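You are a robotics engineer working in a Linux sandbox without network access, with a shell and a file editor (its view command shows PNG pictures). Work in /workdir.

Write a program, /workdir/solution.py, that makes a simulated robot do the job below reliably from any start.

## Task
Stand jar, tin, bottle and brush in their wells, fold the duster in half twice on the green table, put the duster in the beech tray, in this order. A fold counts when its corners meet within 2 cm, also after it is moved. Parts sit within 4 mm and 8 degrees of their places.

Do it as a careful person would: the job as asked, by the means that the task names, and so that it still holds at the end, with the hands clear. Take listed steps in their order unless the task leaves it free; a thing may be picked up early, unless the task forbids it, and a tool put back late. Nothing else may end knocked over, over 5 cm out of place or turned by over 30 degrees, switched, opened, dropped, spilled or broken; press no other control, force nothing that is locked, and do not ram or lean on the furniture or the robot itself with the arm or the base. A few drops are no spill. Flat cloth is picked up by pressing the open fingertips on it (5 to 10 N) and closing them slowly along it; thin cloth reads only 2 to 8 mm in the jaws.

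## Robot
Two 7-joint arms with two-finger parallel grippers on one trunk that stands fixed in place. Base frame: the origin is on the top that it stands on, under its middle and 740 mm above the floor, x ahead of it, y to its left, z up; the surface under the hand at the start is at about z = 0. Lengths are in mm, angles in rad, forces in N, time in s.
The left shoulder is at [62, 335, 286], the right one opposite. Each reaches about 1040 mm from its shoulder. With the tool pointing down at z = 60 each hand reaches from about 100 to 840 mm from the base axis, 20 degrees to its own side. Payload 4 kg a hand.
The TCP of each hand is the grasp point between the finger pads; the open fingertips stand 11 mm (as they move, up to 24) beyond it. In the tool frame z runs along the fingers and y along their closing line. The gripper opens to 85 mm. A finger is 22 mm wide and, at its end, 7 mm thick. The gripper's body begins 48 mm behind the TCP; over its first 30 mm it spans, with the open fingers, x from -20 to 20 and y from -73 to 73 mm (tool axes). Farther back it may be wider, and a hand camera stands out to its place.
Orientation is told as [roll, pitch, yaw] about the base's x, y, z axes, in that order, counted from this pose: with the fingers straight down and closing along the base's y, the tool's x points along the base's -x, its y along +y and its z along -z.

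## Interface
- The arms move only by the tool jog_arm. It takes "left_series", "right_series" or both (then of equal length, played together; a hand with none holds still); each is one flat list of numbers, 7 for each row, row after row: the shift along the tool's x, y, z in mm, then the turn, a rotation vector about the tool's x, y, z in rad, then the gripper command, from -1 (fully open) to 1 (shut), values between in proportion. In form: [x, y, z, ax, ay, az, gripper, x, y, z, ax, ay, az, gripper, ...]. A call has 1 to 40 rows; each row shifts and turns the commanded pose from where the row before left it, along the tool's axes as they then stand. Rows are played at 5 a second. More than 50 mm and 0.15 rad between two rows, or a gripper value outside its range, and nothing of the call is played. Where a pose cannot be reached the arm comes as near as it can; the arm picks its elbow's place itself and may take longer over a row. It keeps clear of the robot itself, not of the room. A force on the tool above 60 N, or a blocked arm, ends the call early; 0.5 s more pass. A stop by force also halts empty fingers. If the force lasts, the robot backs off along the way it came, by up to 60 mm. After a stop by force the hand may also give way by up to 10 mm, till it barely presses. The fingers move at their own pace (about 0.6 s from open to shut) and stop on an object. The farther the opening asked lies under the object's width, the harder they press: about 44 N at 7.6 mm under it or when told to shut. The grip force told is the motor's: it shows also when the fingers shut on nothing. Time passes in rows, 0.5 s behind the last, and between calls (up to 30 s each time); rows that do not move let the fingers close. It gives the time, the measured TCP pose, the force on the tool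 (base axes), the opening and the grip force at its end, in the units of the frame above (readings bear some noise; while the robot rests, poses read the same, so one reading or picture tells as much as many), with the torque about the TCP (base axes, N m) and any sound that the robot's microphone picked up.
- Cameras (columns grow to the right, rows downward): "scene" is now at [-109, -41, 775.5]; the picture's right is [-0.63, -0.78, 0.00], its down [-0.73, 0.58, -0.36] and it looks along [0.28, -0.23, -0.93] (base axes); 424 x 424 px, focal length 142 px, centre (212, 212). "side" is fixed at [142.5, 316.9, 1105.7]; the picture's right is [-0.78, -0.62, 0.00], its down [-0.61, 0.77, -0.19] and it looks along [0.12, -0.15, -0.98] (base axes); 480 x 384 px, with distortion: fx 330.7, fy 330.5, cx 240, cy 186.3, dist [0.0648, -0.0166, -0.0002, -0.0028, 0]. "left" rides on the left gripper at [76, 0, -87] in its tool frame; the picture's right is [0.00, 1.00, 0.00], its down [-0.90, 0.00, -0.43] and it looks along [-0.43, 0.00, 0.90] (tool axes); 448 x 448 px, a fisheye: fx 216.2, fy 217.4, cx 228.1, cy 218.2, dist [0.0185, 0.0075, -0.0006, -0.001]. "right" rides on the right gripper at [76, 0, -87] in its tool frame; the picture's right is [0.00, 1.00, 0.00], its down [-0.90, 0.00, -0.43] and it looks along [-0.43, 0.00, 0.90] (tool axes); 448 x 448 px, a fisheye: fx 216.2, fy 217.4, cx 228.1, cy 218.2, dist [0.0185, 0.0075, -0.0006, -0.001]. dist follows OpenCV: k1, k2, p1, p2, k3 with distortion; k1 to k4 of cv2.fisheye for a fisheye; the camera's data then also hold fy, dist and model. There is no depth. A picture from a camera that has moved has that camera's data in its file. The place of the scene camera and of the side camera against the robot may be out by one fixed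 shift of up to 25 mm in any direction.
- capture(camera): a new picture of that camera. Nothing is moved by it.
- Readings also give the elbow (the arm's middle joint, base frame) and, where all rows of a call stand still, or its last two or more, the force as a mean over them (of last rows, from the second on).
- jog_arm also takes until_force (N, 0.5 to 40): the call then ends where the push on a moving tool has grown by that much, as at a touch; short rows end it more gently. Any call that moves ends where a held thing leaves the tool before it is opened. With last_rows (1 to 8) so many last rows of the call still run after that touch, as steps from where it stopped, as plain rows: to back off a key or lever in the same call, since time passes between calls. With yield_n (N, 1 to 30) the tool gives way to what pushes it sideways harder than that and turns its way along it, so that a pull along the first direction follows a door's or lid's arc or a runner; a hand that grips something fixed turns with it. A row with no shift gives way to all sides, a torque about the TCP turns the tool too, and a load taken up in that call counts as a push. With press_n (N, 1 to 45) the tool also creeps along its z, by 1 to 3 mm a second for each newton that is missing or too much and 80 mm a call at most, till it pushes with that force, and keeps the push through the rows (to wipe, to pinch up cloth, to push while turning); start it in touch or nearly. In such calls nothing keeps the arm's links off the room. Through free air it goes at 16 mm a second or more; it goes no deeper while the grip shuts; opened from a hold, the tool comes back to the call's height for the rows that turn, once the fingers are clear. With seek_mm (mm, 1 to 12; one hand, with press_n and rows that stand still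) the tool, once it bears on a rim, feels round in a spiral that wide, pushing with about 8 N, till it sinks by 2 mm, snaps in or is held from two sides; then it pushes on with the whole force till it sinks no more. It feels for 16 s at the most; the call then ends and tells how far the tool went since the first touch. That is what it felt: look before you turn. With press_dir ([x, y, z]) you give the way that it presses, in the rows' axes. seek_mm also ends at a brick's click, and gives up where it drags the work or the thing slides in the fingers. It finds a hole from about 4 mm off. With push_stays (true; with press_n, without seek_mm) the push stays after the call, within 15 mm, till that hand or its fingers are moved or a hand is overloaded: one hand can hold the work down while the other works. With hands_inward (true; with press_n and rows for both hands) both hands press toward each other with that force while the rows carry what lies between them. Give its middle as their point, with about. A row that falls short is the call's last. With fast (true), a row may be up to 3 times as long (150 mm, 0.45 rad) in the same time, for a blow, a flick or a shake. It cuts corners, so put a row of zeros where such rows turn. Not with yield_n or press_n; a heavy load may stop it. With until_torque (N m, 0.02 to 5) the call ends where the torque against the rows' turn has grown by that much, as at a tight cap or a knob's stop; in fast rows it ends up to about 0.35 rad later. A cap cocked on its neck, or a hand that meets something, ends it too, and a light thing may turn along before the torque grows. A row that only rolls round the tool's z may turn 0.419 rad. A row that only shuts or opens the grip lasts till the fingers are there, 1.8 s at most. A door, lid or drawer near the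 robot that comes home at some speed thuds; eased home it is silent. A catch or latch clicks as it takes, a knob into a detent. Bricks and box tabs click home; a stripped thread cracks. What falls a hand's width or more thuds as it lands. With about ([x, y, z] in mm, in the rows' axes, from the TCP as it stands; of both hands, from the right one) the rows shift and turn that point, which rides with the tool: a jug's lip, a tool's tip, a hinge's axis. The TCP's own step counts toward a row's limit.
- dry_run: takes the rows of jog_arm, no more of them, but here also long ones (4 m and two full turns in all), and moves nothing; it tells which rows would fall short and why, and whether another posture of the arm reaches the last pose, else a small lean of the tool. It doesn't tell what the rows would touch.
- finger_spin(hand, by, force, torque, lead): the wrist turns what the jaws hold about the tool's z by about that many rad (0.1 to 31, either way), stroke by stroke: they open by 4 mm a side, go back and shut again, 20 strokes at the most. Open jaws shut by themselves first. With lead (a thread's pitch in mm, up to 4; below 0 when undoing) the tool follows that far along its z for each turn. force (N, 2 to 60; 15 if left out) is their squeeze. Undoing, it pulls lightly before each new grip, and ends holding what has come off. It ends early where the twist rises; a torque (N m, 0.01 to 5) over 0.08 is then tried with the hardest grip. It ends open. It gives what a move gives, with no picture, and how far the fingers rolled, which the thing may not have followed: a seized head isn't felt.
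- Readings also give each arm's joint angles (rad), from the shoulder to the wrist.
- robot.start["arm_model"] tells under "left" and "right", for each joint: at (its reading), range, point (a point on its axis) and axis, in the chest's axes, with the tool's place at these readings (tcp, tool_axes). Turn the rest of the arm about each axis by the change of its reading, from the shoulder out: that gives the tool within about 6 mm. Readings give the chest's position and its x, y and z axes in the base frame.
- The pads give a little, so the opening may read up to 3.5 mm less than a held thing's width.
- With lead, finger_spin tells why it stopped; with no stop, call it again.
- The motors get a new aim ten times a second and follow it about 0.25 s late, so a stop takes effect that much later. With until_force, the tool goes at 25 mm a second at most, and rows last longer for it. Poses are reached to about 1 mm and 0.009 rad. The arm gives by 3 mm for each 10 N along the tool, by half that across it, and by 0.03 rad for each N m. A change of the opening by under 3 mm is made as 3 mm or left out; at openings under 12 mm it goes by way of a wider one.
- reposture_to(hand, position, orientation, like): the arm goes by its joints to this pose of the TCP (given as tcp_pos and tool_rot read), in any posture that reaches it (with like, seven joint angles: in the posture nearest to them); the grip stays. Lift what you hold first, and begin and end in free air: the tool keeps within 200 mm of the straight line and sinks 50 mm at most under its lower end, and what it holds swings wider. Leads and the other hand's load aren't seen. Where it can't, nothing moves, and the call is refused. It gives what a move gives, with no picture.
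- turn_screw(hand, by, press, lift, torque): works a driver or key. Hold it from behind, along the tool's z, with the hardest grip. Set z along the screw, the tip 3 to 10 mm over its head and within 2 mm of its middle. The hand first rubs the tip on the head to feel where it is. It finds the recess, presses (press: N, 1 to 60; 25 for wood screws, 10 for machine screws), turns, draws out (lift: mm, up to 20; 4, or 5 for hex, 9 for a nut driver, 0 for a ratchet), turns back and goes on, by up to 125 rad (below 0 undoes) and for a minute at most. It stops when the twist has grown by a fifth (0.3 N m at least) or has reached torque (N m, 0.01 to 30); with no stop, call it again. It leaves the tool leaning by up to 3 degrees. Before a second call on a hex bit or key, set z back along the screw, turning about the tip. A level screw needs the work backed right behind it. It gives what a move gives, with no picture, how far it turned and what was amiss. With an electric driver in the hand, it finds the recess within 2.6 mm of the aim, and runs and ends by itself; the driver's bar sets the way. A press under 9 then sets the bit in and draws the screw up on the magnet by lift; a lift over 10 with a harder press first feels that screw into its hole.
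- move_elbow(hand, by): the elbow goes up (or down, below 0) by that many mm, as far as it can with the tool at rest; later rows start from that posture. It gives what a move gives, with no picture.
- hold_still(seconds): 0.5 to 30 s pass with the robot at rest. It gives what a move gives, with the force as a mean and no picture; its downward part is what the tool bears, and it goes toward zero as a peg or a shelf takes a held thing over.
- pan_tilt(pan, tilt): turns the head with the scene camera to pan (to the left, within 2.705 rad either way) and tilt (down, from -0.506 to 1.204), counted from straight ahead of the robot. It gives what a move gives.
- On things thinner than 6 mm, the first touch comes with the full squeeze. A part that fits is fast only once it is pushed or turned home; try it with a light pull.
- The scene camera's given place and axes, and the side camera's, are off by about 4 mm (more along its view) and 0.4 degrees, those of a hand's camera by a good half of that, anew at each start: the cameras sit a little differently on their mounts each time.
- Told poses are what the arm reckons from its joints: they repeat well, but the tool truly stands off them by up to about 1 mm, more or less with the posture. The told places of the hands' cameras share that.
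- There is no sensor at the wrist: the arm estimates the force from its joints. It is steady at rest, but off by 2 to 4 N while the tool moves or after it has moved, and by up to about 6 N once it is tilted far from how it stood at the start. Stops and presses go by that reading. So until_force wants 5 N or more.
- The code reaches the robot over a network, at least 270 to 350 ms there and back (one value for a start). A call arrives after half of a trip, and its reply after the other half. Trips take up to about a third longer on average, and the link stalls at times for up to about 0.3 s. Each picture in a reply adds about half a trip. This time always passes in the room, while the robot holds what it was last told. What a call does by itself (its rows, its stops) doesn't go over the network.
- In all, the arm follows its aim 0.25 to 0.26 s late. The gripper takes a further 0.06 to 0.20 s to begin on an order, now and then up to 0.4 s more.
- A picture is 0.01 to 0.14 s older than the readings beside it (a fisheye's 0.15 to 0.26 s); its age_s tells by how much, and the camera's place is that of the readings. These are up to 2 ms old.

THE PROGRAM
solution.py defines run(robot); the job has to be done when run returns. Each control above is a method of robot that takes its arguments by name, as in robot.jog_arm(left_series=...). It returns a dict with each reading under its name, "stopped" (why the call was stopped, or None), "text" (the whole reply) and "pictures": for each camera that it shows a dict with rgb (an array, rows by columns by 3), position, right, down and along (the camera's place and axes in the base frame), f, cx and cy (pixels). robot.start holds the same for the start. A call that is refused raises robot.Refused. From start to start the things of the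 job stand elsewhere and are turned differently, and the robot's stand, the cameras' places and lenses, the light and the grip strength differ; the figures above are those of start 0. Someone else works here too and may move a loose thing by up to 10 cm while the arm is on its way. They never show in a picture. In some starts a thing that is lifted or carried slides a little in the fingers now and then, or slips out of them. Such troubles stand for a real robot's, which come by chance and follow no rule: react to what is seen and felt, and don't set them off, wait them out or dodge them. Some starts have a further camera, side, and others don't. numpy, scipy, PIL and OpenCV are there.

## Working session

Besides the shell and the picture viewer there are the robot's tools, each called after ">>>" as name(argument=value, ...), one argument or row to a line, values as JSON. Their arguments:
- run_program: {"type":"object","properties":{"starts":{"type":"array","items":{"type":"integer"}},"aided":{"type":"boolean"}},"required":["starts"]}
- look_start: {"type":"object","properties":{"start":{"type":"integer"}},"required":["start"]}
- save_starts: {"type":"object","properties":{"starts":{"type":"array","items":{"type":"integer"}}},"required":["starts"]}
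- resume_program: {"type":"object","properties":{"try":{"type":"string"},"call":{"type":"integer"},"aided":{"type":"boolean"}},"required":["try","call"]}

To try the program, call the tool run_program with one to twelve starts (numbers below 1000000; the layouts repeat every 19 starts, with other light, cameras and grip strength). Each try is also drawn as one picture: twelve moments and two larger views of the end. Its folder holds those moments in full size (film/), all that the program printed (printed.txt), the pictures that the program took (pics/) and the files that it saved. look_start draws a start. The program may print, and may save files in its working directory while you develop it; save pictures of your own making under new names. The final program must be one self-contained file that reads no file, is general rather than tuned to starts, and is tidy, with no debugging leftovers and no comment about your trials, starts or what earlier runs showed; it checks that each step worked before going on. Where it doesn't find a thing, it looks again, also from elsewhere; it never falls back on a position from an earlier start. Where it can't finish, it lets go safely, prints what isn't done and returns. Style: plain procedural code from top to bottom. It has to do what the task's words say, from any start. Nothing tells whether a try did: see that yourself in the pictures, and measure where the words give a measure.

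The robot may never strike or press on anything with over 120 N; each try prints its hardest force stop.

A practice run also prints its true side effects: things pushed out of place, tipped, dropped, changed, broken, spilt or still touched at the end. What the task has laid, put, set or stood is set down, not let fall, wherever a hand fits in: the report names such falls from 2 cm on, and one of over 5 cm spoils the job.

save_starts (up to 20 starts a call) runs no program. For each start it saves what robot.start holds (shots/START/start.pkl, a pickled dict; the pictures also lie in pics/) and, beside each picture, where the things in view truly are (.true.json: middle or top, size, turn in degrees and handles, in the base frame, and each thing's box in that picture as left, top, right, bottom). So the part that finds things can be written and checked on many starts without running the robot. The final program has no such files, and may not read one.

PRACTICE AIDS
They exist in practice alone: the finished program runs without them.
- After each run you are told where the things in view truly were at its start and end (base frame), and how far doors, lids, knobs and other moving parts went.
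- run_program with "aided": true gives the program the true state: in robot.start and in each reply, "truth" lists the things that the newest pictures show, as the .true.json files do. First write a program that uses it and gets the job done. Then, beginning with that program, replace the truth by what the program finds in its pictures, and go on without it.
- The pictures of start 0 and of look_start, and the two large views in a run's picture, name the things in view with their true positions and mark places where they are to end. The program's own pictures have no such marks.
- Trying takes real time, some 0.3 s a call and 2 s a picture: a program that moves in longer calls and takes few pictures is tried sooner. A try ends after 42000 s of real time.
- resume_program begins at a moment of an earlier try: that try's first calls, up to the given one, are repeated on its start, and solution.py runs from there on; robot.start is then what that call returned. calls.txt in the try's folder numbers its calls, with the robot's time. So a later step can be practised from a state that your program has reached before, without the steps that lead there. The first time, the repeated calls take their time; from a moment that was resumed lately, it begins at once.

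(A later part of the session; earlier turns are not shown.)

>>> run_program(
  starts=[35,50,20,21,24,25,28,30,33,34,36,37],
  aided=true,
)

```text
start 35: the program ran to its end; ended at 256 s after 106 calls; force stops 0; side effects: none; picture: runs/027_start35/film.png
truly, at the start (base frame, mm): oak holder middle [323.0, 73.0, 14.0], turned -131.0 degrees; beeswax jar middle [397.0, -10.0, 35.0], turned 130.0 degrees; polish tin middle [223.0, -206.0, 19.0], turned -47.0 degrees; oil bottle middle [319.0, -135.0, 50.0], turned 59.0 degrees; stubby brush middle [342.0, -56.0, 53.0], turned 147.0 degrees; duster middle [609.0, 586.0, 24.0], its own corners [[594.0, 643.0, 4.0], [682.0, 618.0, 5.0], [699.0, 563.0, 1.0], [501.0, 573.0, 10.0]], 18% lying open; green table top [194.0, 173.0, 0.0], turned 45.0 degrees; beech tray top [774.0, 367.0, 4.0], turned 50.0 degrees; polish board middle [332.0, -81.0, 4.0], turned 44.0 degrees; beech tray middle [774.0, 367.0, 13.0], turned 50.0 degrees
truly, at the end (base frame, mm): oak holder middle [323.0, 73.0, 14.0], turned -131.0 degrees; beeswax jar middle [369.0, 126.0, 35.0], turned -91.0 degrees; polish tin middle [332.0, 83.0, 43.0], turned -148.0 degrees; oil bottle middle [301.0, 47.0, 50.0], turned 78.0 degrees; stubby brush middle [271.0, 13.0, 53.0], turned 151.0 degrees; duster middle [609.0, 586.0, 24.0], its own corners [[594.0, 643.0, 4.0], [682.0, 618.0, 5.0], [699.0, 563.0, 1.0], [501.0, 573.0, 10.0]], 18% lying open; green table top [194.0, 173.0, 0.0], turned 45.0 degrees; beech tray top [774.0, 367.0, 4.0], turned 50.0 degrees; polish board middle [332.0, -81.0, 4.0], turned 44.0 degrees

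start 50: the program ran to its end; ended at 230 s after 94 calls; force stops 0; side effects: none; picture: runs/027_start50/film.png
truly, at the start (base frame, mm): oak holder middle [233.0, 132.0, 14.0], turned 81.0 degrees; beeswax jar middle [413.0, 156.0, 35.0], turned 146.0 degrees; polish tin middle [396.0, 82.0, 43.0], turned 174.0 degrees; oil bottle middle [308.0, 25.0, 15.0], turned -71.0 degrees; stubby brush middle [362.0, 297.0, 45.0], turned 8.0 degrees; duster middle [92.0, 748.0, 24.0], its own corners [[40.0, 763.0, 1.0], [106.0, 825.0, 9.0], [152.0, 817.0, 1.0], [61.0, 645.0, 12.0]], 20% lying open; green table top [115.0, 210.0, 0.0], turned 90.0 degrees; beech tray top [386.0, 747.0, 4.0], turned 86.0 degrees; polish board middle [380.0, 149.0, 4.0], turned 99.0 degrees; beech tray middle [386.0, 747.0, 13.0], turned 86.0 degrees
truly, at the end (base frame, mm): oak holder middle [224.0, 125.0, 14.0], turned 74.0 degrees; beeswax jar middle [206.0, 59.0, 35.0], turned 159.0 degrees; polish tin middle [220.0, 112.0, 43.0], turned -148.0 degrees; oil bottle middle [234.0, 159.0, 50.0], turned 164.0 degrees; stubby brush middle [246.0, 200.0, 53.0], turned 22.0 degrees; duster middle [92.0, 748.0, 24.0], its own corners [[40.0, 763.0, 1.0], [106.0, 825.0, 9.0], [152.0, 817.0, 1.0], [61.0, 645.0, 12.0]], 20% lying open; green table top [115.0, 210.0, 0.0], turned 90.0 degrees; beech tray top [386.0, 747.0, 4.0], turned 86.0 degrees; polish board middle [380.0, 149.0, 4.0], turned 99.0 degrees

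start 20: the program ran to its end; ended at 508 s after 194 calls; force stops 0; side effects: none; picture: runs/027_start20/film.png
truly, at the start (base frame, mm): oak holder middle [326.0, -272.0, 14.0], turned 83.0 degrees; beeswax jar middle [436.0, -104.0, 27.0], turned -14.0 degrees; polish tin middle [444.0, -311.0, 43.0], turned -168.0 degrees; oil bottle middle [575.0, -343.0, 15.0], turned 86.0 degrees; stubby brush middle [504.0, -205.0, 53.0], turned -139.0 degrees; duster middle [265.0, 373.0, 24.0], its own corners [[215.0, 388.0, 1.0], [294.0, 465.0, 8.0], [338.0, 424.0, 1.0], [242.0, 317.0, 30.0]], 18% lying open; green table top [215.0, -190.0, 0.0], turned 90.0 degrees; beech tray top [463.0, 300.0, 4.0], turned 99.0 degrees; beech tray middle [463.0, 300.0, 13.0], turned 99.0 degrees; polish board middle [479.0, -272.0, 4.0], turned 86.0 degrees
truly, at the end (base frame, mm): oak holder middle [328.0, -271.0, 14.0], turned 84.0 degrees; beeswax jar middle [321.0, -341.0, 35.0], turned -148.0 degrees; polish tin middle [327.0, -284.0, 43.0], turned -84.0 degrees; oil bottle middle [332.0, -236.0, 50.0], turned -19.0 degrees; stubby brush middle [337.0, -193.0, 53.0], turned 111.0 degrees; duster middle [265.0, 373.0, 24.0], its own corners [[215.0, 388.0, 1.0], [294.0, 465.0, 8.0], [338.0, 424.0, 1.0], [242.0, 317.0, 30.0]], 18% lying open; green table top [215.0, -190.0, 0.0], turned 90.0 degrees; beech tray top [463.0, 300.0, 4.0], turned 99.0 degrees; polish board middle [479.0, -272.0, 4.0], turned 86.0 degrees
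Looking again: the right hand was stopped on its way: stopped in row 4 (right hand): the held thing left the tool; the commanded pose is now the measured one.
Looking again: the right hand cannot get there: it found no way there; nothing moved.

start 21: the program ran to its end; ended at 636 s after 210 calls; force stops 0; side effects: none; picture: runs/027_start21/film.png
truly, at the start (base frame, mm): oak holder middle [260.0, 60.0, 14.0], turned -51.0 degrees; beeswax jar middle [456.0, 116.0, 35.0], turned -144.0 degrees; polish tin middle [418.0, -67.0, 43.0], turned -46.0 degrees; oil bottle middle [546.0, -15.0, 15.0], turned -92.0 degrees; stubby brush middle [468.0, 34.0, 53.0], turned 96.0 degrees; duster middle [151.0, 599.0, 26.0], its own corners [[111.0, 634.0, 1.0], [185.0, 680.0, 4.0], [239.0, 646.0, 1.0], [103.0, 578.0, 35.0]], 15% lying open; green table top [165.0, 110.0, 0.0], turned 90.0 degrees; beech tray top [426.0, 533.0, 4.0], turned 80.0 degrees; beech tray middle [426.0, 533.0, 13.0], turned 80.0 degrees; polish board middle [445.0, 30.0, 4.0], turned 90.0 degrees
truly, at the end (base frame, mm): oak holder middle [261.0, 61.0, 14.0], turned -51.0 degrees; beeswax jar middle [217.0, 115.0, 35.0], turned 133.0 degrees; polish tin middle [253.0, 71.0, 43.0], turned -124.0 degrees; oil bottle middle [516.0, -180.0, 15.0], turned 85.0 degrees; stubby brush middle [468.0, 34.0, 53.0], turned 96.0 degrees; duster middle [151.0, 599.0, 26.0], its own corners [[111.0, 634.0, 1.0], [185.0, 680.0, 4.0], [239.0, 646.0, 1.0], [103.0, 578.0, 35.0]], 15% lying open; green table top [165.0, 110.0, 0.0], turned 90.0 degrees; beech tray top [426.0, 533.0, 4.0], turned 80.0 degrees; polish board middle [445.0, 30.0, 4.0], turned 90.0 degrees
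Looking again: the right hand was stopped on its way: stopped in row 8 (right hand): the held thing left the tool; the commanded pose is now the measured one.
Looking again: the right hand was stopped on its way: stopped in row 10 (right hand): the held thing left the tool; the commanded pose is now the measured one.
Looking again: no hand can get at the jar.
Looking again: no hand can get at the jar.
Looking again: no hand can get at the jar.
Looking again: no hand can get at the jar.
Looking again: no hand can get at the jar.
Looking again: no hand can get at the jar.
Looking again: no hand can get at the jar.
TROUBLE not all four things could be stood in their wells

start 24: the program ran to its end; ended at 439 s after 165 calls; force stops 0; side effects: none; picture: runs/027_start24/film.png
truly, at the start (base frame, mm): oak holder middle [272.0, 97.0, 14.0], turned 70.0 degrees; beeswax jar middle [467.0, 270.0, 27.0], turned 82.0 degrees; polish tin middle [341.0, 59.0, 19.0], turned 87.0 degrees; oil bottle middle [479.0, 38.0, 50.0], turned 8.0 degrees; stubby brush middle [469.0, 143.0, 53.0], turned 90.0 degrees; duster middle [218.0, 718.0, 23.0], its own corners [[170.0, 733.0, 5.0], [242.0, 806.0, 3.0], [288.0, 788.0, 1.0], [250.0, 594.0, 14.0]], 23% lying open; green table top [165.0, 210.0, 0.0], turned 90.0 degrees; beech tray top [390.0, 714.0, 4.0], turned 89.0 degrees; polish board middle [441.0, 125.0, 4.0], turned 90.0 degrees; beech tray middle [390.0, 714.0, 13.0], turned 89.0 degrees
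truly, at the end (base frame, mm): oak holder middle [280.0, 98.0, 14.0], turned 63.0 degrees; beeswax jar middle [248.0, 36.0, 35.0], turned 131.0 degrees; polish tin middle [274.0, 86.0, 43.0], turned -14.0 degrees; oil bottle middle [296.0, 131.0, 50.0], turned -79.0 degrees; stubby brush middle [315.0, 168.0, 53.0], turned 2.0 degrees; duster middle [218.0, 718.0, 23.0], its own corners [[170.0, 733.0, 5.0], [242.0, 806.0, 3.0], [288.0, 788.0, 1.0], [250.0, 594.0, 14.0]], 23% lying open; green table top [165.0, 210.0, 0.0], turned 90.0 degrees; beech tray top [390.0, 714.0, 4.0], turned 89.0 degrees; polish board middle [441.0, 125.0, 4.0], turned 90.0 degrees
Looking again: the tin is not where it was.
Looking again: the left hand cannot get there: it found no way there; nothing moved.

start 25: the program ran to its end; ended at 247 s after 99 calls; force stops 0; side effects: none; picture: runs/027_start25/film.png
truly, at the start (base frame, mm): oak holder middle [306.0, 8.0, 14.0], turned -84.0 degrees; beeswax jar middle [452.0, 95.0, 27.0], turned -3.0 degrees; polish tin middle [463.0, -228.0, 19.0], turned -10.0 degrees; oil bottle middle [521.0, -117.0, 50.0], turned -102.0 degrees; stubby brush middle [481.0, -17.0, 53.0], turned 133.0 degrees; duster middle [209.0, 551.0, 21.0], its own corners [[153.0, 575.0, 1.0], [214.0, 639.0, 5.0], [295.0, 611.0, 2.0], [244.0, 396.0, 11.0]], 27% lying open; green table top [215.0, 10.0, 0.0], turned 90.0 degrees; beech tray top [439.0, 595.0, 4.0], turned 90.0 degrees; beech tray middle [439.0, 595.0, 13.0], turned 90.0 degrees; polish board middle [481.0, -70.0, 4.0], turned 84.0 degrees
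truly, at the end (base frame, mm): oak holder middle [306.0, 8.0, 14.0], turned -84.0 degrees; beeswax jar middle [299.0, 77.0, 35.0], turned -42.0 degrees; polish tin middle [306.0, 21.0, 43.0], turned -169.0 degrees; oil bottle middle [310.0, -28.0, 50.0], turned -141.0 degrees; stubby brush middle [313.0, -71.0, 53.0], turned 93.0 degrees; duster middle [209.0, 551.0, 21.0], its own corners [[153.0, 575.0, 1.0], [214.0, 639.0, 5.0], [295.0, 611.0, 2.0], [244.0, 396.0, 11.0]], 27% lying open; green table top [215.0, 10.0, 0.0], turned 90.0 degrees; beech tray top [439.0, 595.0, 4.0], turned 90.0 degrees; polish board middle [481.0, -70.0, 4.0], turned 84.0 degrees

start 28: the program ran to its end; ended at 244 s after 92 calls; force stops 0; side effects: none; picture: runs/027_start28/film.png
truly, at the start (base frame, mm): oak holder middle [246.0, 18.0, 14.0], turned 58.0 degrees; beeswax jar middle [361.0, -27.0, 35.0], turned 114.0 degrees; polish tin middle [276.0, -83.0, 43.0], turned -31.0 degrees; oil bottle middle [410.0, -137.0, 15.0], turned -135.0 degrees; stubby brush middle [435.0, -33.0, 53.0], turned -133.0 degrees; duster middle [640.0, 600.0, 24.0], its own corners [[613.0, 649.0, 6.0], [717.0, 640.0, 4.0], [720.0, 562.0, 1.0], [525.0, 562.0, 11.0]], 20% lying open; green table top [230.0, 209.0, 0.0], turned 45.0 degrees; beech tray top [736.0, 378.0, 4.0], turned 44.0 degrees; polish board middle [371.0, -46.0, 4.0], turned 45.0 degrees; beech tray middle [736.0, 378.0, 13.0], turned 44.0 degrees
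truly, at the end (base frame, mm): oak holder middle [246.0, 18.0, 14.0], turned 58.0 degrees; beeswax jar middle [208.0, -40.0, 35.0], turned 157.0 degrees; polish tin middle [239.0, 7.0, 43.0], turned 72.0 degrees; oil bottle middle [265.0, 48.0, 50.0], turned -92.0 degrees; stubby brush middle [288.0, 84.0, 53.0], turned -121.0 degrees; duster middle [640.0, 600.0, 24.0], its own corners [[613.0, 649.0, 6.0], [717.0, 640.0, 4.0], [720.0, 562.0, 1.0], [525.0, 562.0, 11.0]], 20% lying open; green table top [230.0, 209.0, 0.0], turned 45.0 degrees; beech tray top [736.0, 378.0, 4.0], turned 44.0 degrees; polish board middle [371.0, -46.0, 4.0], turned 45.0 degrees

start 30: the program ran to its end; ended at 198 s after 86 calls; force stops 0; side effects: none; picture: runs/027_start30/film.png
truly, at the start (base frame, mm): oak holder middle [202.0, 147.0, 14.0], turned -98.0 degrees; beeswax jar middle [367.0, 343.0, 27.0], turned -50.0 degrees; polish tin middle [367.0, 101.0, 43.0], turned 75.0 degrees; oil bottle middle [447.0, 40.0, 15.0], turned -172.0 degrees; stubby brush middle [394.0, 178.0, 53.0], turned -104.0 degrees; duster middle [140.0, 775.0, 23.0], its own corners [[94.0, 778.0, 1.0], [145.0, 854.0, 5.0], [211.0, 844.0, 2.0], [98.0, 695.0, 4.0]], 17% lying open; green table top [115.0, 260.0, 0.0], turned 90.0 degrees; beech tray top [399.0, 795.0, 4.0], turned 92.0 degrees; polish board middle [389.0, 184.0, 4.0], turned 94.0 degrees; beech tray middle [399.0, 795.0, 13.0], turned 92.0 degrees
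truly, at the end (base frame, mm): oak holder middle [203.0, 147.0, 14.0], turned -98.0 degrees; beeswax jar middle [214.0, 216.0, 35.0], turned 76.0 degrees; polish tin middle [204.0, 161.0, 43.0], turned 111.0 degrees; oil bottle middle [198.0, 113.0, 50.0], turned 174.0 degrees; stubby brush middle [191.0, 70.0, 53.0], turned -82.0 degrees; duster middle [140.0, 775.0, 23.0], its own corners [[94.0, 778.0, 1.0], [145.0, 854.0, 5.0], [211.0, 844.0, 2.0], [98.0, 695.0, 4.0]], 17% lying open; green table top [115.0, 260.0, 0.0], turned 90.0 degrees; beech tray top [399.0, 795.0, 4.0], turned 92.0 degrees; polish board middle [389.0, 184.0, 4.0], turned 94.0 degrees

start 33: the program ran to its end; ended at 214 s after 83 calls; force stops 0; side effects: none; picture: runs/027_start33/film.png
truly, at the start (base frame, mm): oak holder middle [111.0, 64.0, 14.0], turned -89.0 degrees; beeswax jar middle [230.0, 290.0, 27.0], turned -69.0 degrees; polish tin middle [336.0, 175.0, 43.0], turned -179.0 degrees; oil bottle middle [339.0, 46.0, 50.0], turned 66.0 degrees; stubby brush middle [275.0, 163.0, 53.0], turned 134.0 degrees; duster middle [-6.0, 765.0, 20.0], its own corners [[-46.0, 794.0, 1.0], [27.0, 856.0, 7.0], [96.0, 798.0, 1.0], [-65.0, 727.0, 1.0]], 19% lying open; green table top [15.0, 210.0, 0.0], turned 90.0 degrees; beech tray top [263.0, 720.0, 4.0], turned 81.0 degrees; polish board middle [295.0, 130.0, 4.0], turned 90.0 degrees; beech tray middle [263.0, 720.0, 13.0], turned 81.0 degrees
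truly, at the end (base frame, mm): oak holder middle [111.0, 64.0, 14.0], turned -89.0 degrees; beeswax jar middle [110.0, 132.0, 35.0], turned 97.0 degrees; polish tin middle [110.0, 78.0, 43.0], turned -149.0 degrees; oil bottle middle [111.0, 28.0, 50.0], turned 69.0 degrees; stubby brush middle [113.0, -15.0, 53.0], turned 120.0 degrees; duster middle [-6.0, 765.0, 20.0], its own corners [[-46.0, 794.0, 1.0], [27.0, 856.0, 7.0], [96.0, 798.0, 1.0], [-65.0, 727.0, 1.0]], 19% lying open; green table top [15.0, 210.0, 0.0], turned 90.0 degrees; beech tray top [263.0, 720.0, 4.0], turned 81.0 degrees; polish board middle [295.0, 130.0, 4.0], turned 90.0 degrees

start 34: the program ran to its end; ended at 238 s after 92 calls; force stops 0; side effects: none; picture: runs/027_start34/film.png
truly, at the start (base frame, mm): oak holder middle [134.0, 60.0, 14.0], turned -60.0 degrees; beeswax jar middle [304.0, -90.0, 35.0], turned 16.0 degrees; polish tin middle [141.0, -168.0, 43.0], turned -113.0 degrees; oil bottle middle [277.0, -203.0, 15.0], turned 44.0 degrees; stubby brush middle [358.0, -14.0, 45.0], turned -95.0 degrees; duster middle [507.0, 472.0, 26.0], its own corners [[464.0, 505.0, 1.0], [573.0, 540.0, 9.0], [603.0, 498.0, 1.0], [409.0, 470.0, 1.0]], 18% lying open; green table top [88.0, 138.0, 0.0], turned 45.0 degrees; beech tray top [637.0, 301.0, 4.0], turned 42.0 degrees; polish board middle [231.0, -119.0, 4.0], turned 43.0 degrees; beech tray middle [637.0, 301.0, 13.0], turned 42.0 degrees
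truly, at the end (base frame, mm): oak holder middle [134.0, 61.0, 14.0], turned -60.0 degrees; beeswax jar middle [100.0, 120.0, 35.0], turned 16.0 degrees; polish tin middle [127.0, 72.0, 43.0], turned 142.0 degrees; oil bottle middle [151.0, 30.0, 50.0], turned 99.0 degrees; stubby brush middle [173.0, -7.0, 53.0], turned -109.0 degrees; duster middle [507.0, 472.0, 26.0], its own corners [[464.0, 505.0, 1.0], [573.0, 540.0, 9.0], [603.0, 498.0, 1.0], [409.0, 470.0, 1.0]], 18% lying open; green table top [88.0, 138.0, 0.0], turned 45.0 degrees; beech tray top [637.0, 301.0, 4.0], turned 42.0 degrees; polish board middle [231.0, -119.0, 4.0], turned 43.0 degrees

start 36: the program ran to its end; ended at 516 s after 163 calls; force stops 0; side effects: none; picture: runs/027_start36/film.png
truly, at the start (base frame, mm): oak holder middle [278.0, 169.0, 14.0], turned 98.0 degrees; beeswax jar middle [402.0, 336.0, 27.0], turned -117.0 degrees; polish tin middle [478.0, 134.0, 43.0], turned -93.0 degrees; oil bottle middle [414.0, 95.0, 50.0], turned -146.0 degrees; stubby brush middle [362.0, 177.0, 45.0], turned -1.0 degrees; duster middle [140.0, 771.0, 24.0], its own corners [[81.0, 776.0, 1.0], [164.0, 864.0, 1.0], [203.0, 836.0, 1.0], [162.0, 642.0, 1.0]], 22% lying open; green table top [165.0, 260.0, 0.0], turned 90.0 degrees; beech tray top [410.0, 760.0, 4.0], turned 86.0 degrees; polish board middle [449.0, 177.0, 4.0], turned 86.0 degrees
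truly, at the end (base frame, mm): oak holder middle [278.0, 169.0, 14.0], turned 98.0 degrees; beeswax jar middle [317.0, 288.0, 23.0], turned -162.0 degrees; polish tin middle [478.0, 134.0, 43.0], turned -93.0 degrees; oil bottle middle [414.0, 94.0, 50.0], turned -146.0 degrees; stubby brush middle [362.0, 177.0, 45.0], turned -1.0 degrees; duster middle [140.0, 771.0, 24.0], its own corners [[81.0, 776.0, 1.0], [164.0, 864.0, 1.0], [203.0, 836.0, 1.0], [162.0, 642.0, 1.0]], 22% lying open; green table top [165.0, 260.0, 0.0], turned 90.0 degrees; beech tray top [410.0, 760.0, 4.0], turned 86.0 degrees; polish board middle [449.0, 176.0, 4.0], turned 86.0 degrees
Looking again: the left hand was stopped on its way: stopped in row 4 (left hand): the held thing left the tool; the commanded pose is now the measured one.
Looking again: no hand can get at the jar.
Looking again: no hand can get at the jar.
Looking again: no hand can get at the jar.
Looking again: no hand can get at the jar.
Looking again: no hand can get at the jar.
Looking again: no hand can get at the jar.
Looking again: no hand can get at the jar.
Looking again: no hand can get at the jar.
TROUBLE not all four things could be stood in their wells

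start 37: the program ran to its end; ended at 253 s after 96 calls; force stops 0; side effects: none; picture: runs/027_start37/film.png
truly, at the start (base frame, mm): oak holder middle [276.0, 70.0, 14.0], turned 74.0 degrees; beeswax jar middle [465.0, 92.0, 35.0], turned 156.0 degrees; polish tin middle [373.0, -60.0, 19.0], turned 103.0 degrees; oil bottle middle [421.0, -22.0, 50.0], turned -141.0 degrees; stubby brush middle [456.0, 185.0, 53.0], turned -134.0 degrees; duster middle [200.0, 723.0, 24.0], its own corners [[144.0, 701.0, 1.0], [194.0, 815.0, 5.0], [233.0, 812.0, 2.0], [193.0, 606.0, 9.0]], 20% lying open; green table top [165.0, 160.0, 0.0], turned 90.0 degrees; beech tray top [408.0, 691.0, 4.0], turned 85.0 degrees; polish board middle [436.0, 84.0, 4.0], turned 99.0 degrees; beech tray middle [408.0, 691.0, 13.0], turned 85.0 degrees
truly, at the end (base frame, mm): oak holder middle [278.0, 67.0, 14.0], turned 73.0 degrees; beeswax jar middle [257.0, 2.0, 35.0], turned -176.0 degrees; polish tin middle [274.0, 53.0, 43.0], turned 64.0 degrees; oil bottle middle [287.0, 101.0, 50.0], turned -114.0 degrees; stubby brush middle [301.0, 142.0, 53.0], turned -116.0 degrees; duster middle [200.0, 723.0, 24.0], its own corners [[144.0, 701.0, 1.0], [194.0, 815.0, 5.0], [233.0, 812.0, 2.0], [193.0, 606.0, 9.0]], 20% lying open; green table top [165.0, 160.0, 0.0], turned 90.0 degrees; beech tray top [408.0, 691.0, 4.0], turned 85.0 degrees; polish board middle [436.0, 84.0, 4.0], turned 99.0 degrees
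```

```bash
cd /workdir; ls; wc -l src/*.py dev/*.py; cat src/a_geometry.py src/b_model.py
```

```text
__pycache__
dev
out
pics
runs
shots
solution.py
src
start0
  106 src/a_geometry.py
  143 src/b_model.py
  185 src/c_motion.py
  189 src/d_vision.py
  245 src/e_survey.py
  290 src/f_items.py
  236 dev/base.py
   42 dev/colours.py
   22 dev/e1.py
   15 dev/e10.py
   12 dev/e11.py
   16 dev/e12.py
   13 dev/e13.py
   11 dev/e14.py
   13 dev/e15.py
   14 dev/e16.py
   28 dev/e17.py
   16 dev/e18.py
   18 dev/e2.py
   23 dev/e3.py
   20 dev/e4.py
   11 dev/e5.py
   11 dev/e6.py
   15 dev/e7.py
   10 dev/e8.py
   10 dev/e9.py
   35 dev/harness.py
   31 dev/layouts.py
   19 dev/lib.py
   11 dev/mont.py
   42 dev/sites.py
   11 dev/summ.py
   18 dev/t_survey.py
   10 dev/tile.py
   14 dev/x1.py
   25 dev/x2.py
    6 dev/x3.py
 1936 total
"""Stand four things in their wells, fold the duster twice and lay it in the tray.

Lengths are in mm, angles in rad, places in the robot's base frame.
A pose is a pair: the TCP and the matrix of the tool's axes.
"""
import math

import cv2
import numpy as np
from scipy import ndimage
from scipy.optimize import least_squares, minimize
from scipy.spatial.transform import Rotation

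HANDS = ("left", "right")
OTHER = {"left": "right", "right": "left"}
SIDE = {"left": 1, "right": -1}
UP = np.array([0.0, 0.0, 1.0])
TOOL_DOWN = np.diag([-1.0, 1.0, -1.0])

# The robot: shoulders, the lengths of upper arm, forearm and hand, and balls (x, y, z, radius) that cover the head's mast.
SHOULDER = {"left": np.array([60.0, 330.0, 286.0]), "right": np.array([60.0, -330.0, 286.0])}
UPPER_ARM, FOREARM, HAND = 420.8, 314.3, 309.5
MAST = np.array([[0, 0, 20, 54], [45, 0, 90, 42], [0, 0, 80, 48], [-55, 0, 90, 42], [-110, 0, 100, 48], [-100, 0, 750, 80]]
                + [[8 - 0.19 * z, 0, z, 32] for z in range(140, 700, 40)])
CAMERA_AT = np.array([76.0, 0.0, -87.0])
NO_LOAD = np.zeros((0, 3))

# What the program knows while it runs: the robot's state and the things that it has found.
arm = {}
scene = {}


class Trouble(Exception):
    """A step did not work."""


# ---------------------------------------------------------------- geometry

def norm(v):
    return np.linalg.norm(v, axis=-1)


def unit(v):
    v = np.asarray(v, float)
    return v / (norm(v)[..., None] + 1e-12)


def at_height(p, z=0.0):
    """The points p, set to the height z."""
    p = np.asarray(p, float)
    return np.concatenate([p[..., :2], np.zeros_like(p[..., :1]) + np.asarray(z)[..., None]], -1)


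def heading(angle):
    """The level unit vector at this angle from the base's x."""
    return np.stack([np.cos(angle), np.sin(angle), np.zeros_like(angle, float)], -1)


def angle_of(v):
    return np.arctan2(v[..., 1], v[..., 0])


def across(v):
    """v turned a quarter turn to the left."""
    return np.cross(UP, v)


def wrap(angle):
    return (angle + np.pi) % (2 * np.pi) - np.pi


def turn(vector):
    """The matrices of these rotation vectors."""
    vector = np.asarray(vector, float)
    return Rotation.from_rotvec(vector.reshape(-1, 3)).as_matrix().reshape(vector.shape + (3,))


def turn_between(a, b):
    """The rotation vector, in a's axes, that takes the axes a to the axes b."""
    return Rotation.from_matrix(a.T @ b).as_rotvec()


def tool_axes(facing, lean=(0.0, 0.0, 0.0)):
    """Tool axes with the camera toward the angle `facing` and the wrist leaning along the level vector `lean`."""
    x = heading(np.asarray(facing, float))
    upright = np.stack([x, -across(x), np.zeros_like(x) - UP], -1)
    return turn(across(np.asarray(lean, float))) @ upright


def tip_length(opening):
    """How far the fingertips stand beyond the TCP."""
    return 24.0 - 13.0 * (opening / 85.0) ** 2.3


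def tip_pose(tips, axes, opening=0.0):
    """The pose that brings the point between the fingertips to `tips`."""
    return tips - axes[..., 2] * tip_length(opening), axes


def box_distance(points, box):
    """The level distance of points from a box (middle, angle, length, width); below 0 inside."""
    middle, angle, length, width = box
    offset = np.asarray(points)[..., :2] - middle[:2]
    along = np.abs(offset @ heading(angle)[:2]) - length / 2
    beside = np.abs(offset @ across(heading(angle))[:2]) - width / 2
    return np.hypot(np.maximum(along, 0), np.maximum(beside, 0)) + np.minimum(np.maximum(along, beside), 0)


# ---------------------------------------------------------------- the arms' shape and reach

def elbow_and_wrist(hand, pose):
    """Where elbow and wrist stand at this pose when the elbow is up."""
    position, axes = pose
    wrist = position - HAND * axes[..., 2]
    span = np.clip(norm(wrist - SHOULDER[hand]), 150.0, UPPER_ARM + FOREARM - 0.1)[..., None]
    toward = unit(wrist - SHOULDER[hand])
    along = (UPPER_ARM ** 2 - FOREARM ** 2 + span ** 2) / (2 * span)
    upward = unit(UP - toward * toward[..., 2:])
    return SHOULDER[hand] + toward * along + upward * np.sqrt(np.maximum(UPPER_ARM ** 2 - along ** 2, 0)), wrist


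def joint_angles(hand, pose):
    """The seven joint angles at this pose when the elbow is up."""
    elbow, wrist = elbow_and_wrist(hand, pose)
    bearing = angle_of(wrist - SHOULDER[hand])
    outward = heading(bearing)
    upper, fore = elbow - SHOULDER[hand], unit(wrist - elbow)
    lift = np.arctan2(np.sum(upper * outward, -1), upper[..., 2])
    slope = np.arctan2(np.sum(fore * outward, -1), fore[..., 2]) % (2 * np.pi)
    frame = np.stack([np.cross(across(outward), fore), across(outward), fore], -2)
    local = frame @ (pose[1] * [-1, -1, 1])
    bend = np.arccos(np.clip(local[..., 2, 2], -1, 1))
    twist = np.arctan2(local[..., 1, 2], local[..., 0, 2])
    roll = np.arctan2(local[..., 2, 1], -local[..., 2, 0])
    back = np.abs(twist) > np.pi / 2
    twist, bend, roll = wrap(twist + np.pi * back), np.where(back, -bend, bend), wrap(roll + np.pi * back)
    side = SIDE[hand]
    return np.stack([-side * bearing, lift, 0 * lift, slope - lift, side * twist, bend, side * roll], -1)


def strain(hand, pose):
    """0 for a pose that the arm holds with ease, 1 and more for one that it should not try."""
    position, axes = pose
    elbow, wrist = elbow_and_wrist(hand, pose)
    span = norm(wrist - SHOULDER[hand])
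    bearing = angle_of(wrist - SHOULDER[hand])
    bend = np.arccos(np.clip(np.sum(unit(wrist - elbow) * axes[..., 2], -1), -1, 1))
    spin = np.abs(wrap(facing_of(axes) - bearing))
    limits = [(span - 670) / 52, (310 - span) / 52, (bend - 1.65) / 0.3, (spin - 2.2) / 0.55,
              (np.abs(bearing) - 2.0) / 0.5, (200 - norm((wrist - SHOULDER[hand])[..., :2])) / 70,
              (160 - norm((position - SHOULDER[hand])[..., :2])) / 45]
    return np.maximum(np.max(limits, axis=0), 0) ** 2


def lean_of(axes):
    """The level vector along which the wrist leans, as long as the lean's angle."""
    back = -axes[..., 2]
    return unit(at_height(back)) * np.arccos(np.clip(back[..., 2:], -1, 1))


def facing_of(axes):
    """The angle toward which the camera would stand if the tool did not lean."""
    back, x = -axes[..., 2], axes[..., 0]
    return angle_of(x - back * x[..., 2:] / (1 + back[..., 2:]))


def arm_balls(hand, pose):
    """Balls that cover the arm at this pose: their middles and radii."""
    position, axes = pose
    elbow, wrist = elbow_and_wrist(hand, pose)
    shoulder = SHOULDER[hand] + 0 * wrist
    links = [shoulder - UP * z for z in (240, 160, 80)]
    links += [shoulder + (elbow - shoulder) * s for s in np.linspace(0, 1, 6)]
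    links += [elbow + (wrist - elbow) * s for s in (0.25, 0.5, 0.75, 1)]
    parts = np.array([[0, 0, -245, 46], [0, 0, -180, 42], [0, 0, -120, 40], [80, 0, -101, 22], [62, 25, -155, 26],
                      [62, -25, -155, 26], [-40, 0, -101, 24], [0, 44, -62, 28], [0, -44, -62, 28], [0, 0, 0, 24]], float)
    middles = np.concatenate([np.stack(links, -2), in_base(pose, parts[:, :3])], -2)
    return middles, np.concatenate([np.full(len(links), 50.0), parts[:, 3]])


def in_base(pose, points):
    """Points of the tool's frame in the base frame."""
    return pose[0][..., None, :] + points @ np.swapaxes(pose[1], -1, -2)


def distances(these, those):
    """The distance of each of these points from each of those."""
    squares = np.sum(these ** 2, -1)[..., :, None] + np.sum(those ** 2, -1)[..., None, :]
    return np.sqrt(np.maximum(squares - 2 * these @ np.swapaxes(those, -1, -2), 0))


def arm_gap(hand, pose, other_pose):
    """The least gap between this arm and the other one."""
    mine, my_radii = arm_balls(hand, pose)
    theirs, their_radii = arm_balls(OTHER[hand], other_pose)
    return np.min(distances(mine, theirs) - my_radii[:, None] - their_radii, axis=(-1, -2))


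def room_gap(hand, pose):
    """The least gap between the arm and the mast, its own foot, or the room beyond the table's back and ends."""
    middles, radii = arm_balls(hand, pose)
    middle, angle, length, width = scene["table"]
    front = -across(heading(angle))
    gaps = [np.min(distances(middles, MAST[:, :3]) - MAST[:, 3], -1) - radii,
            (middles - middle) @ front + width / 2 + 30 - radii,
            length / 2 + 280 - np.abs((middles - middle) @ heading(angle)) - radii]
    own = norm((middles[..., 13:, :] - SHOULDER[hand])[..., :2]) - 50 - radii[13:]
    return np.minimum(np.min(gaps, axis=(0, -1)), np.min(own, -1))


def feet_gap(points):
    """The level distance of points from the feet of the arms and of the mast."""
    return np.min([norm((points - foot)[..., :2]) - 55 for foot in (*SHOULDER.values(), MAST[0, :3], MAST[3, :3])], 0)


def hand_hull(opening):
    """Points all over the outside of the hand, in the tool's frame; the fingertips come first."""
    half, tip = opening / 2, tip_length(opening)
    outline = [(half, tip, 11), (half + 7, tip, 11), (half + 8, tip - 18, 11), (half + 13, tip - 35, 14),
               (half + 30, tip - 45, 17), (half / 2 + 52, -52, 17), (72, -78, 17), (half, tip - 35, 17),
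               (20, -48, 20), (0, -48, 20), (38, -105, 20)]
    points = [(x * a, y * b, z) for y, z, x in outline for a in (-1, 1) for b in (-1, 1)]
    parts = [(65, 12, -84), (98, 12, -96), (88, 12, -120), (55, 16, -82), (-56, 18, -82), (-56, 18, -121),
             (82, 46, -138), (82, 46, -172), (40, 46, -138)]
    points += [(x, y * b, z) for x, y, z in parts for b in (-1, 0, 1)]
    points += [(46 * math.cos(a), 46 * math.sin(a), z) for a in np.arange(8) * np.pi / 4 for z in (-150, -200, -250)]
    return np.array(points, float)


def things_gap(points, leave_out=()):
    """The least gap between these points and the things on the table."""
    gap = np.full(points.shape[:-1], 300.0)
    for name, (box, height) in scene["solids"].items():
        if name not in leave_out:
            level, above = box_distance(points, box), points[..., 2] - height
            outside = np.hypot(np.maximum(level, 0), np.maximum(above, 0))
            gap = np.minimum(gap, outside + np.minimum(np.maximum(level, above), 0))
    return gap.min(-1)


def tight(gap, least, ample):
    """0 for an ample gap, 1 and more for one that is too small."""
    return np.maximum((ample - gap) / (ample - least), 0) ** 2


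def pose_cost(hand, pose):
    """How hard a pose is for one arm while the other is parked; from 1 on it should not be tried."""
    return (strain(hand, pose) + tight(room_gap(hand, pose), 15, 60)
            + tight(arm_gap(hand, pose, scene["park"][OTHER[hand]]), 25, 80))
```

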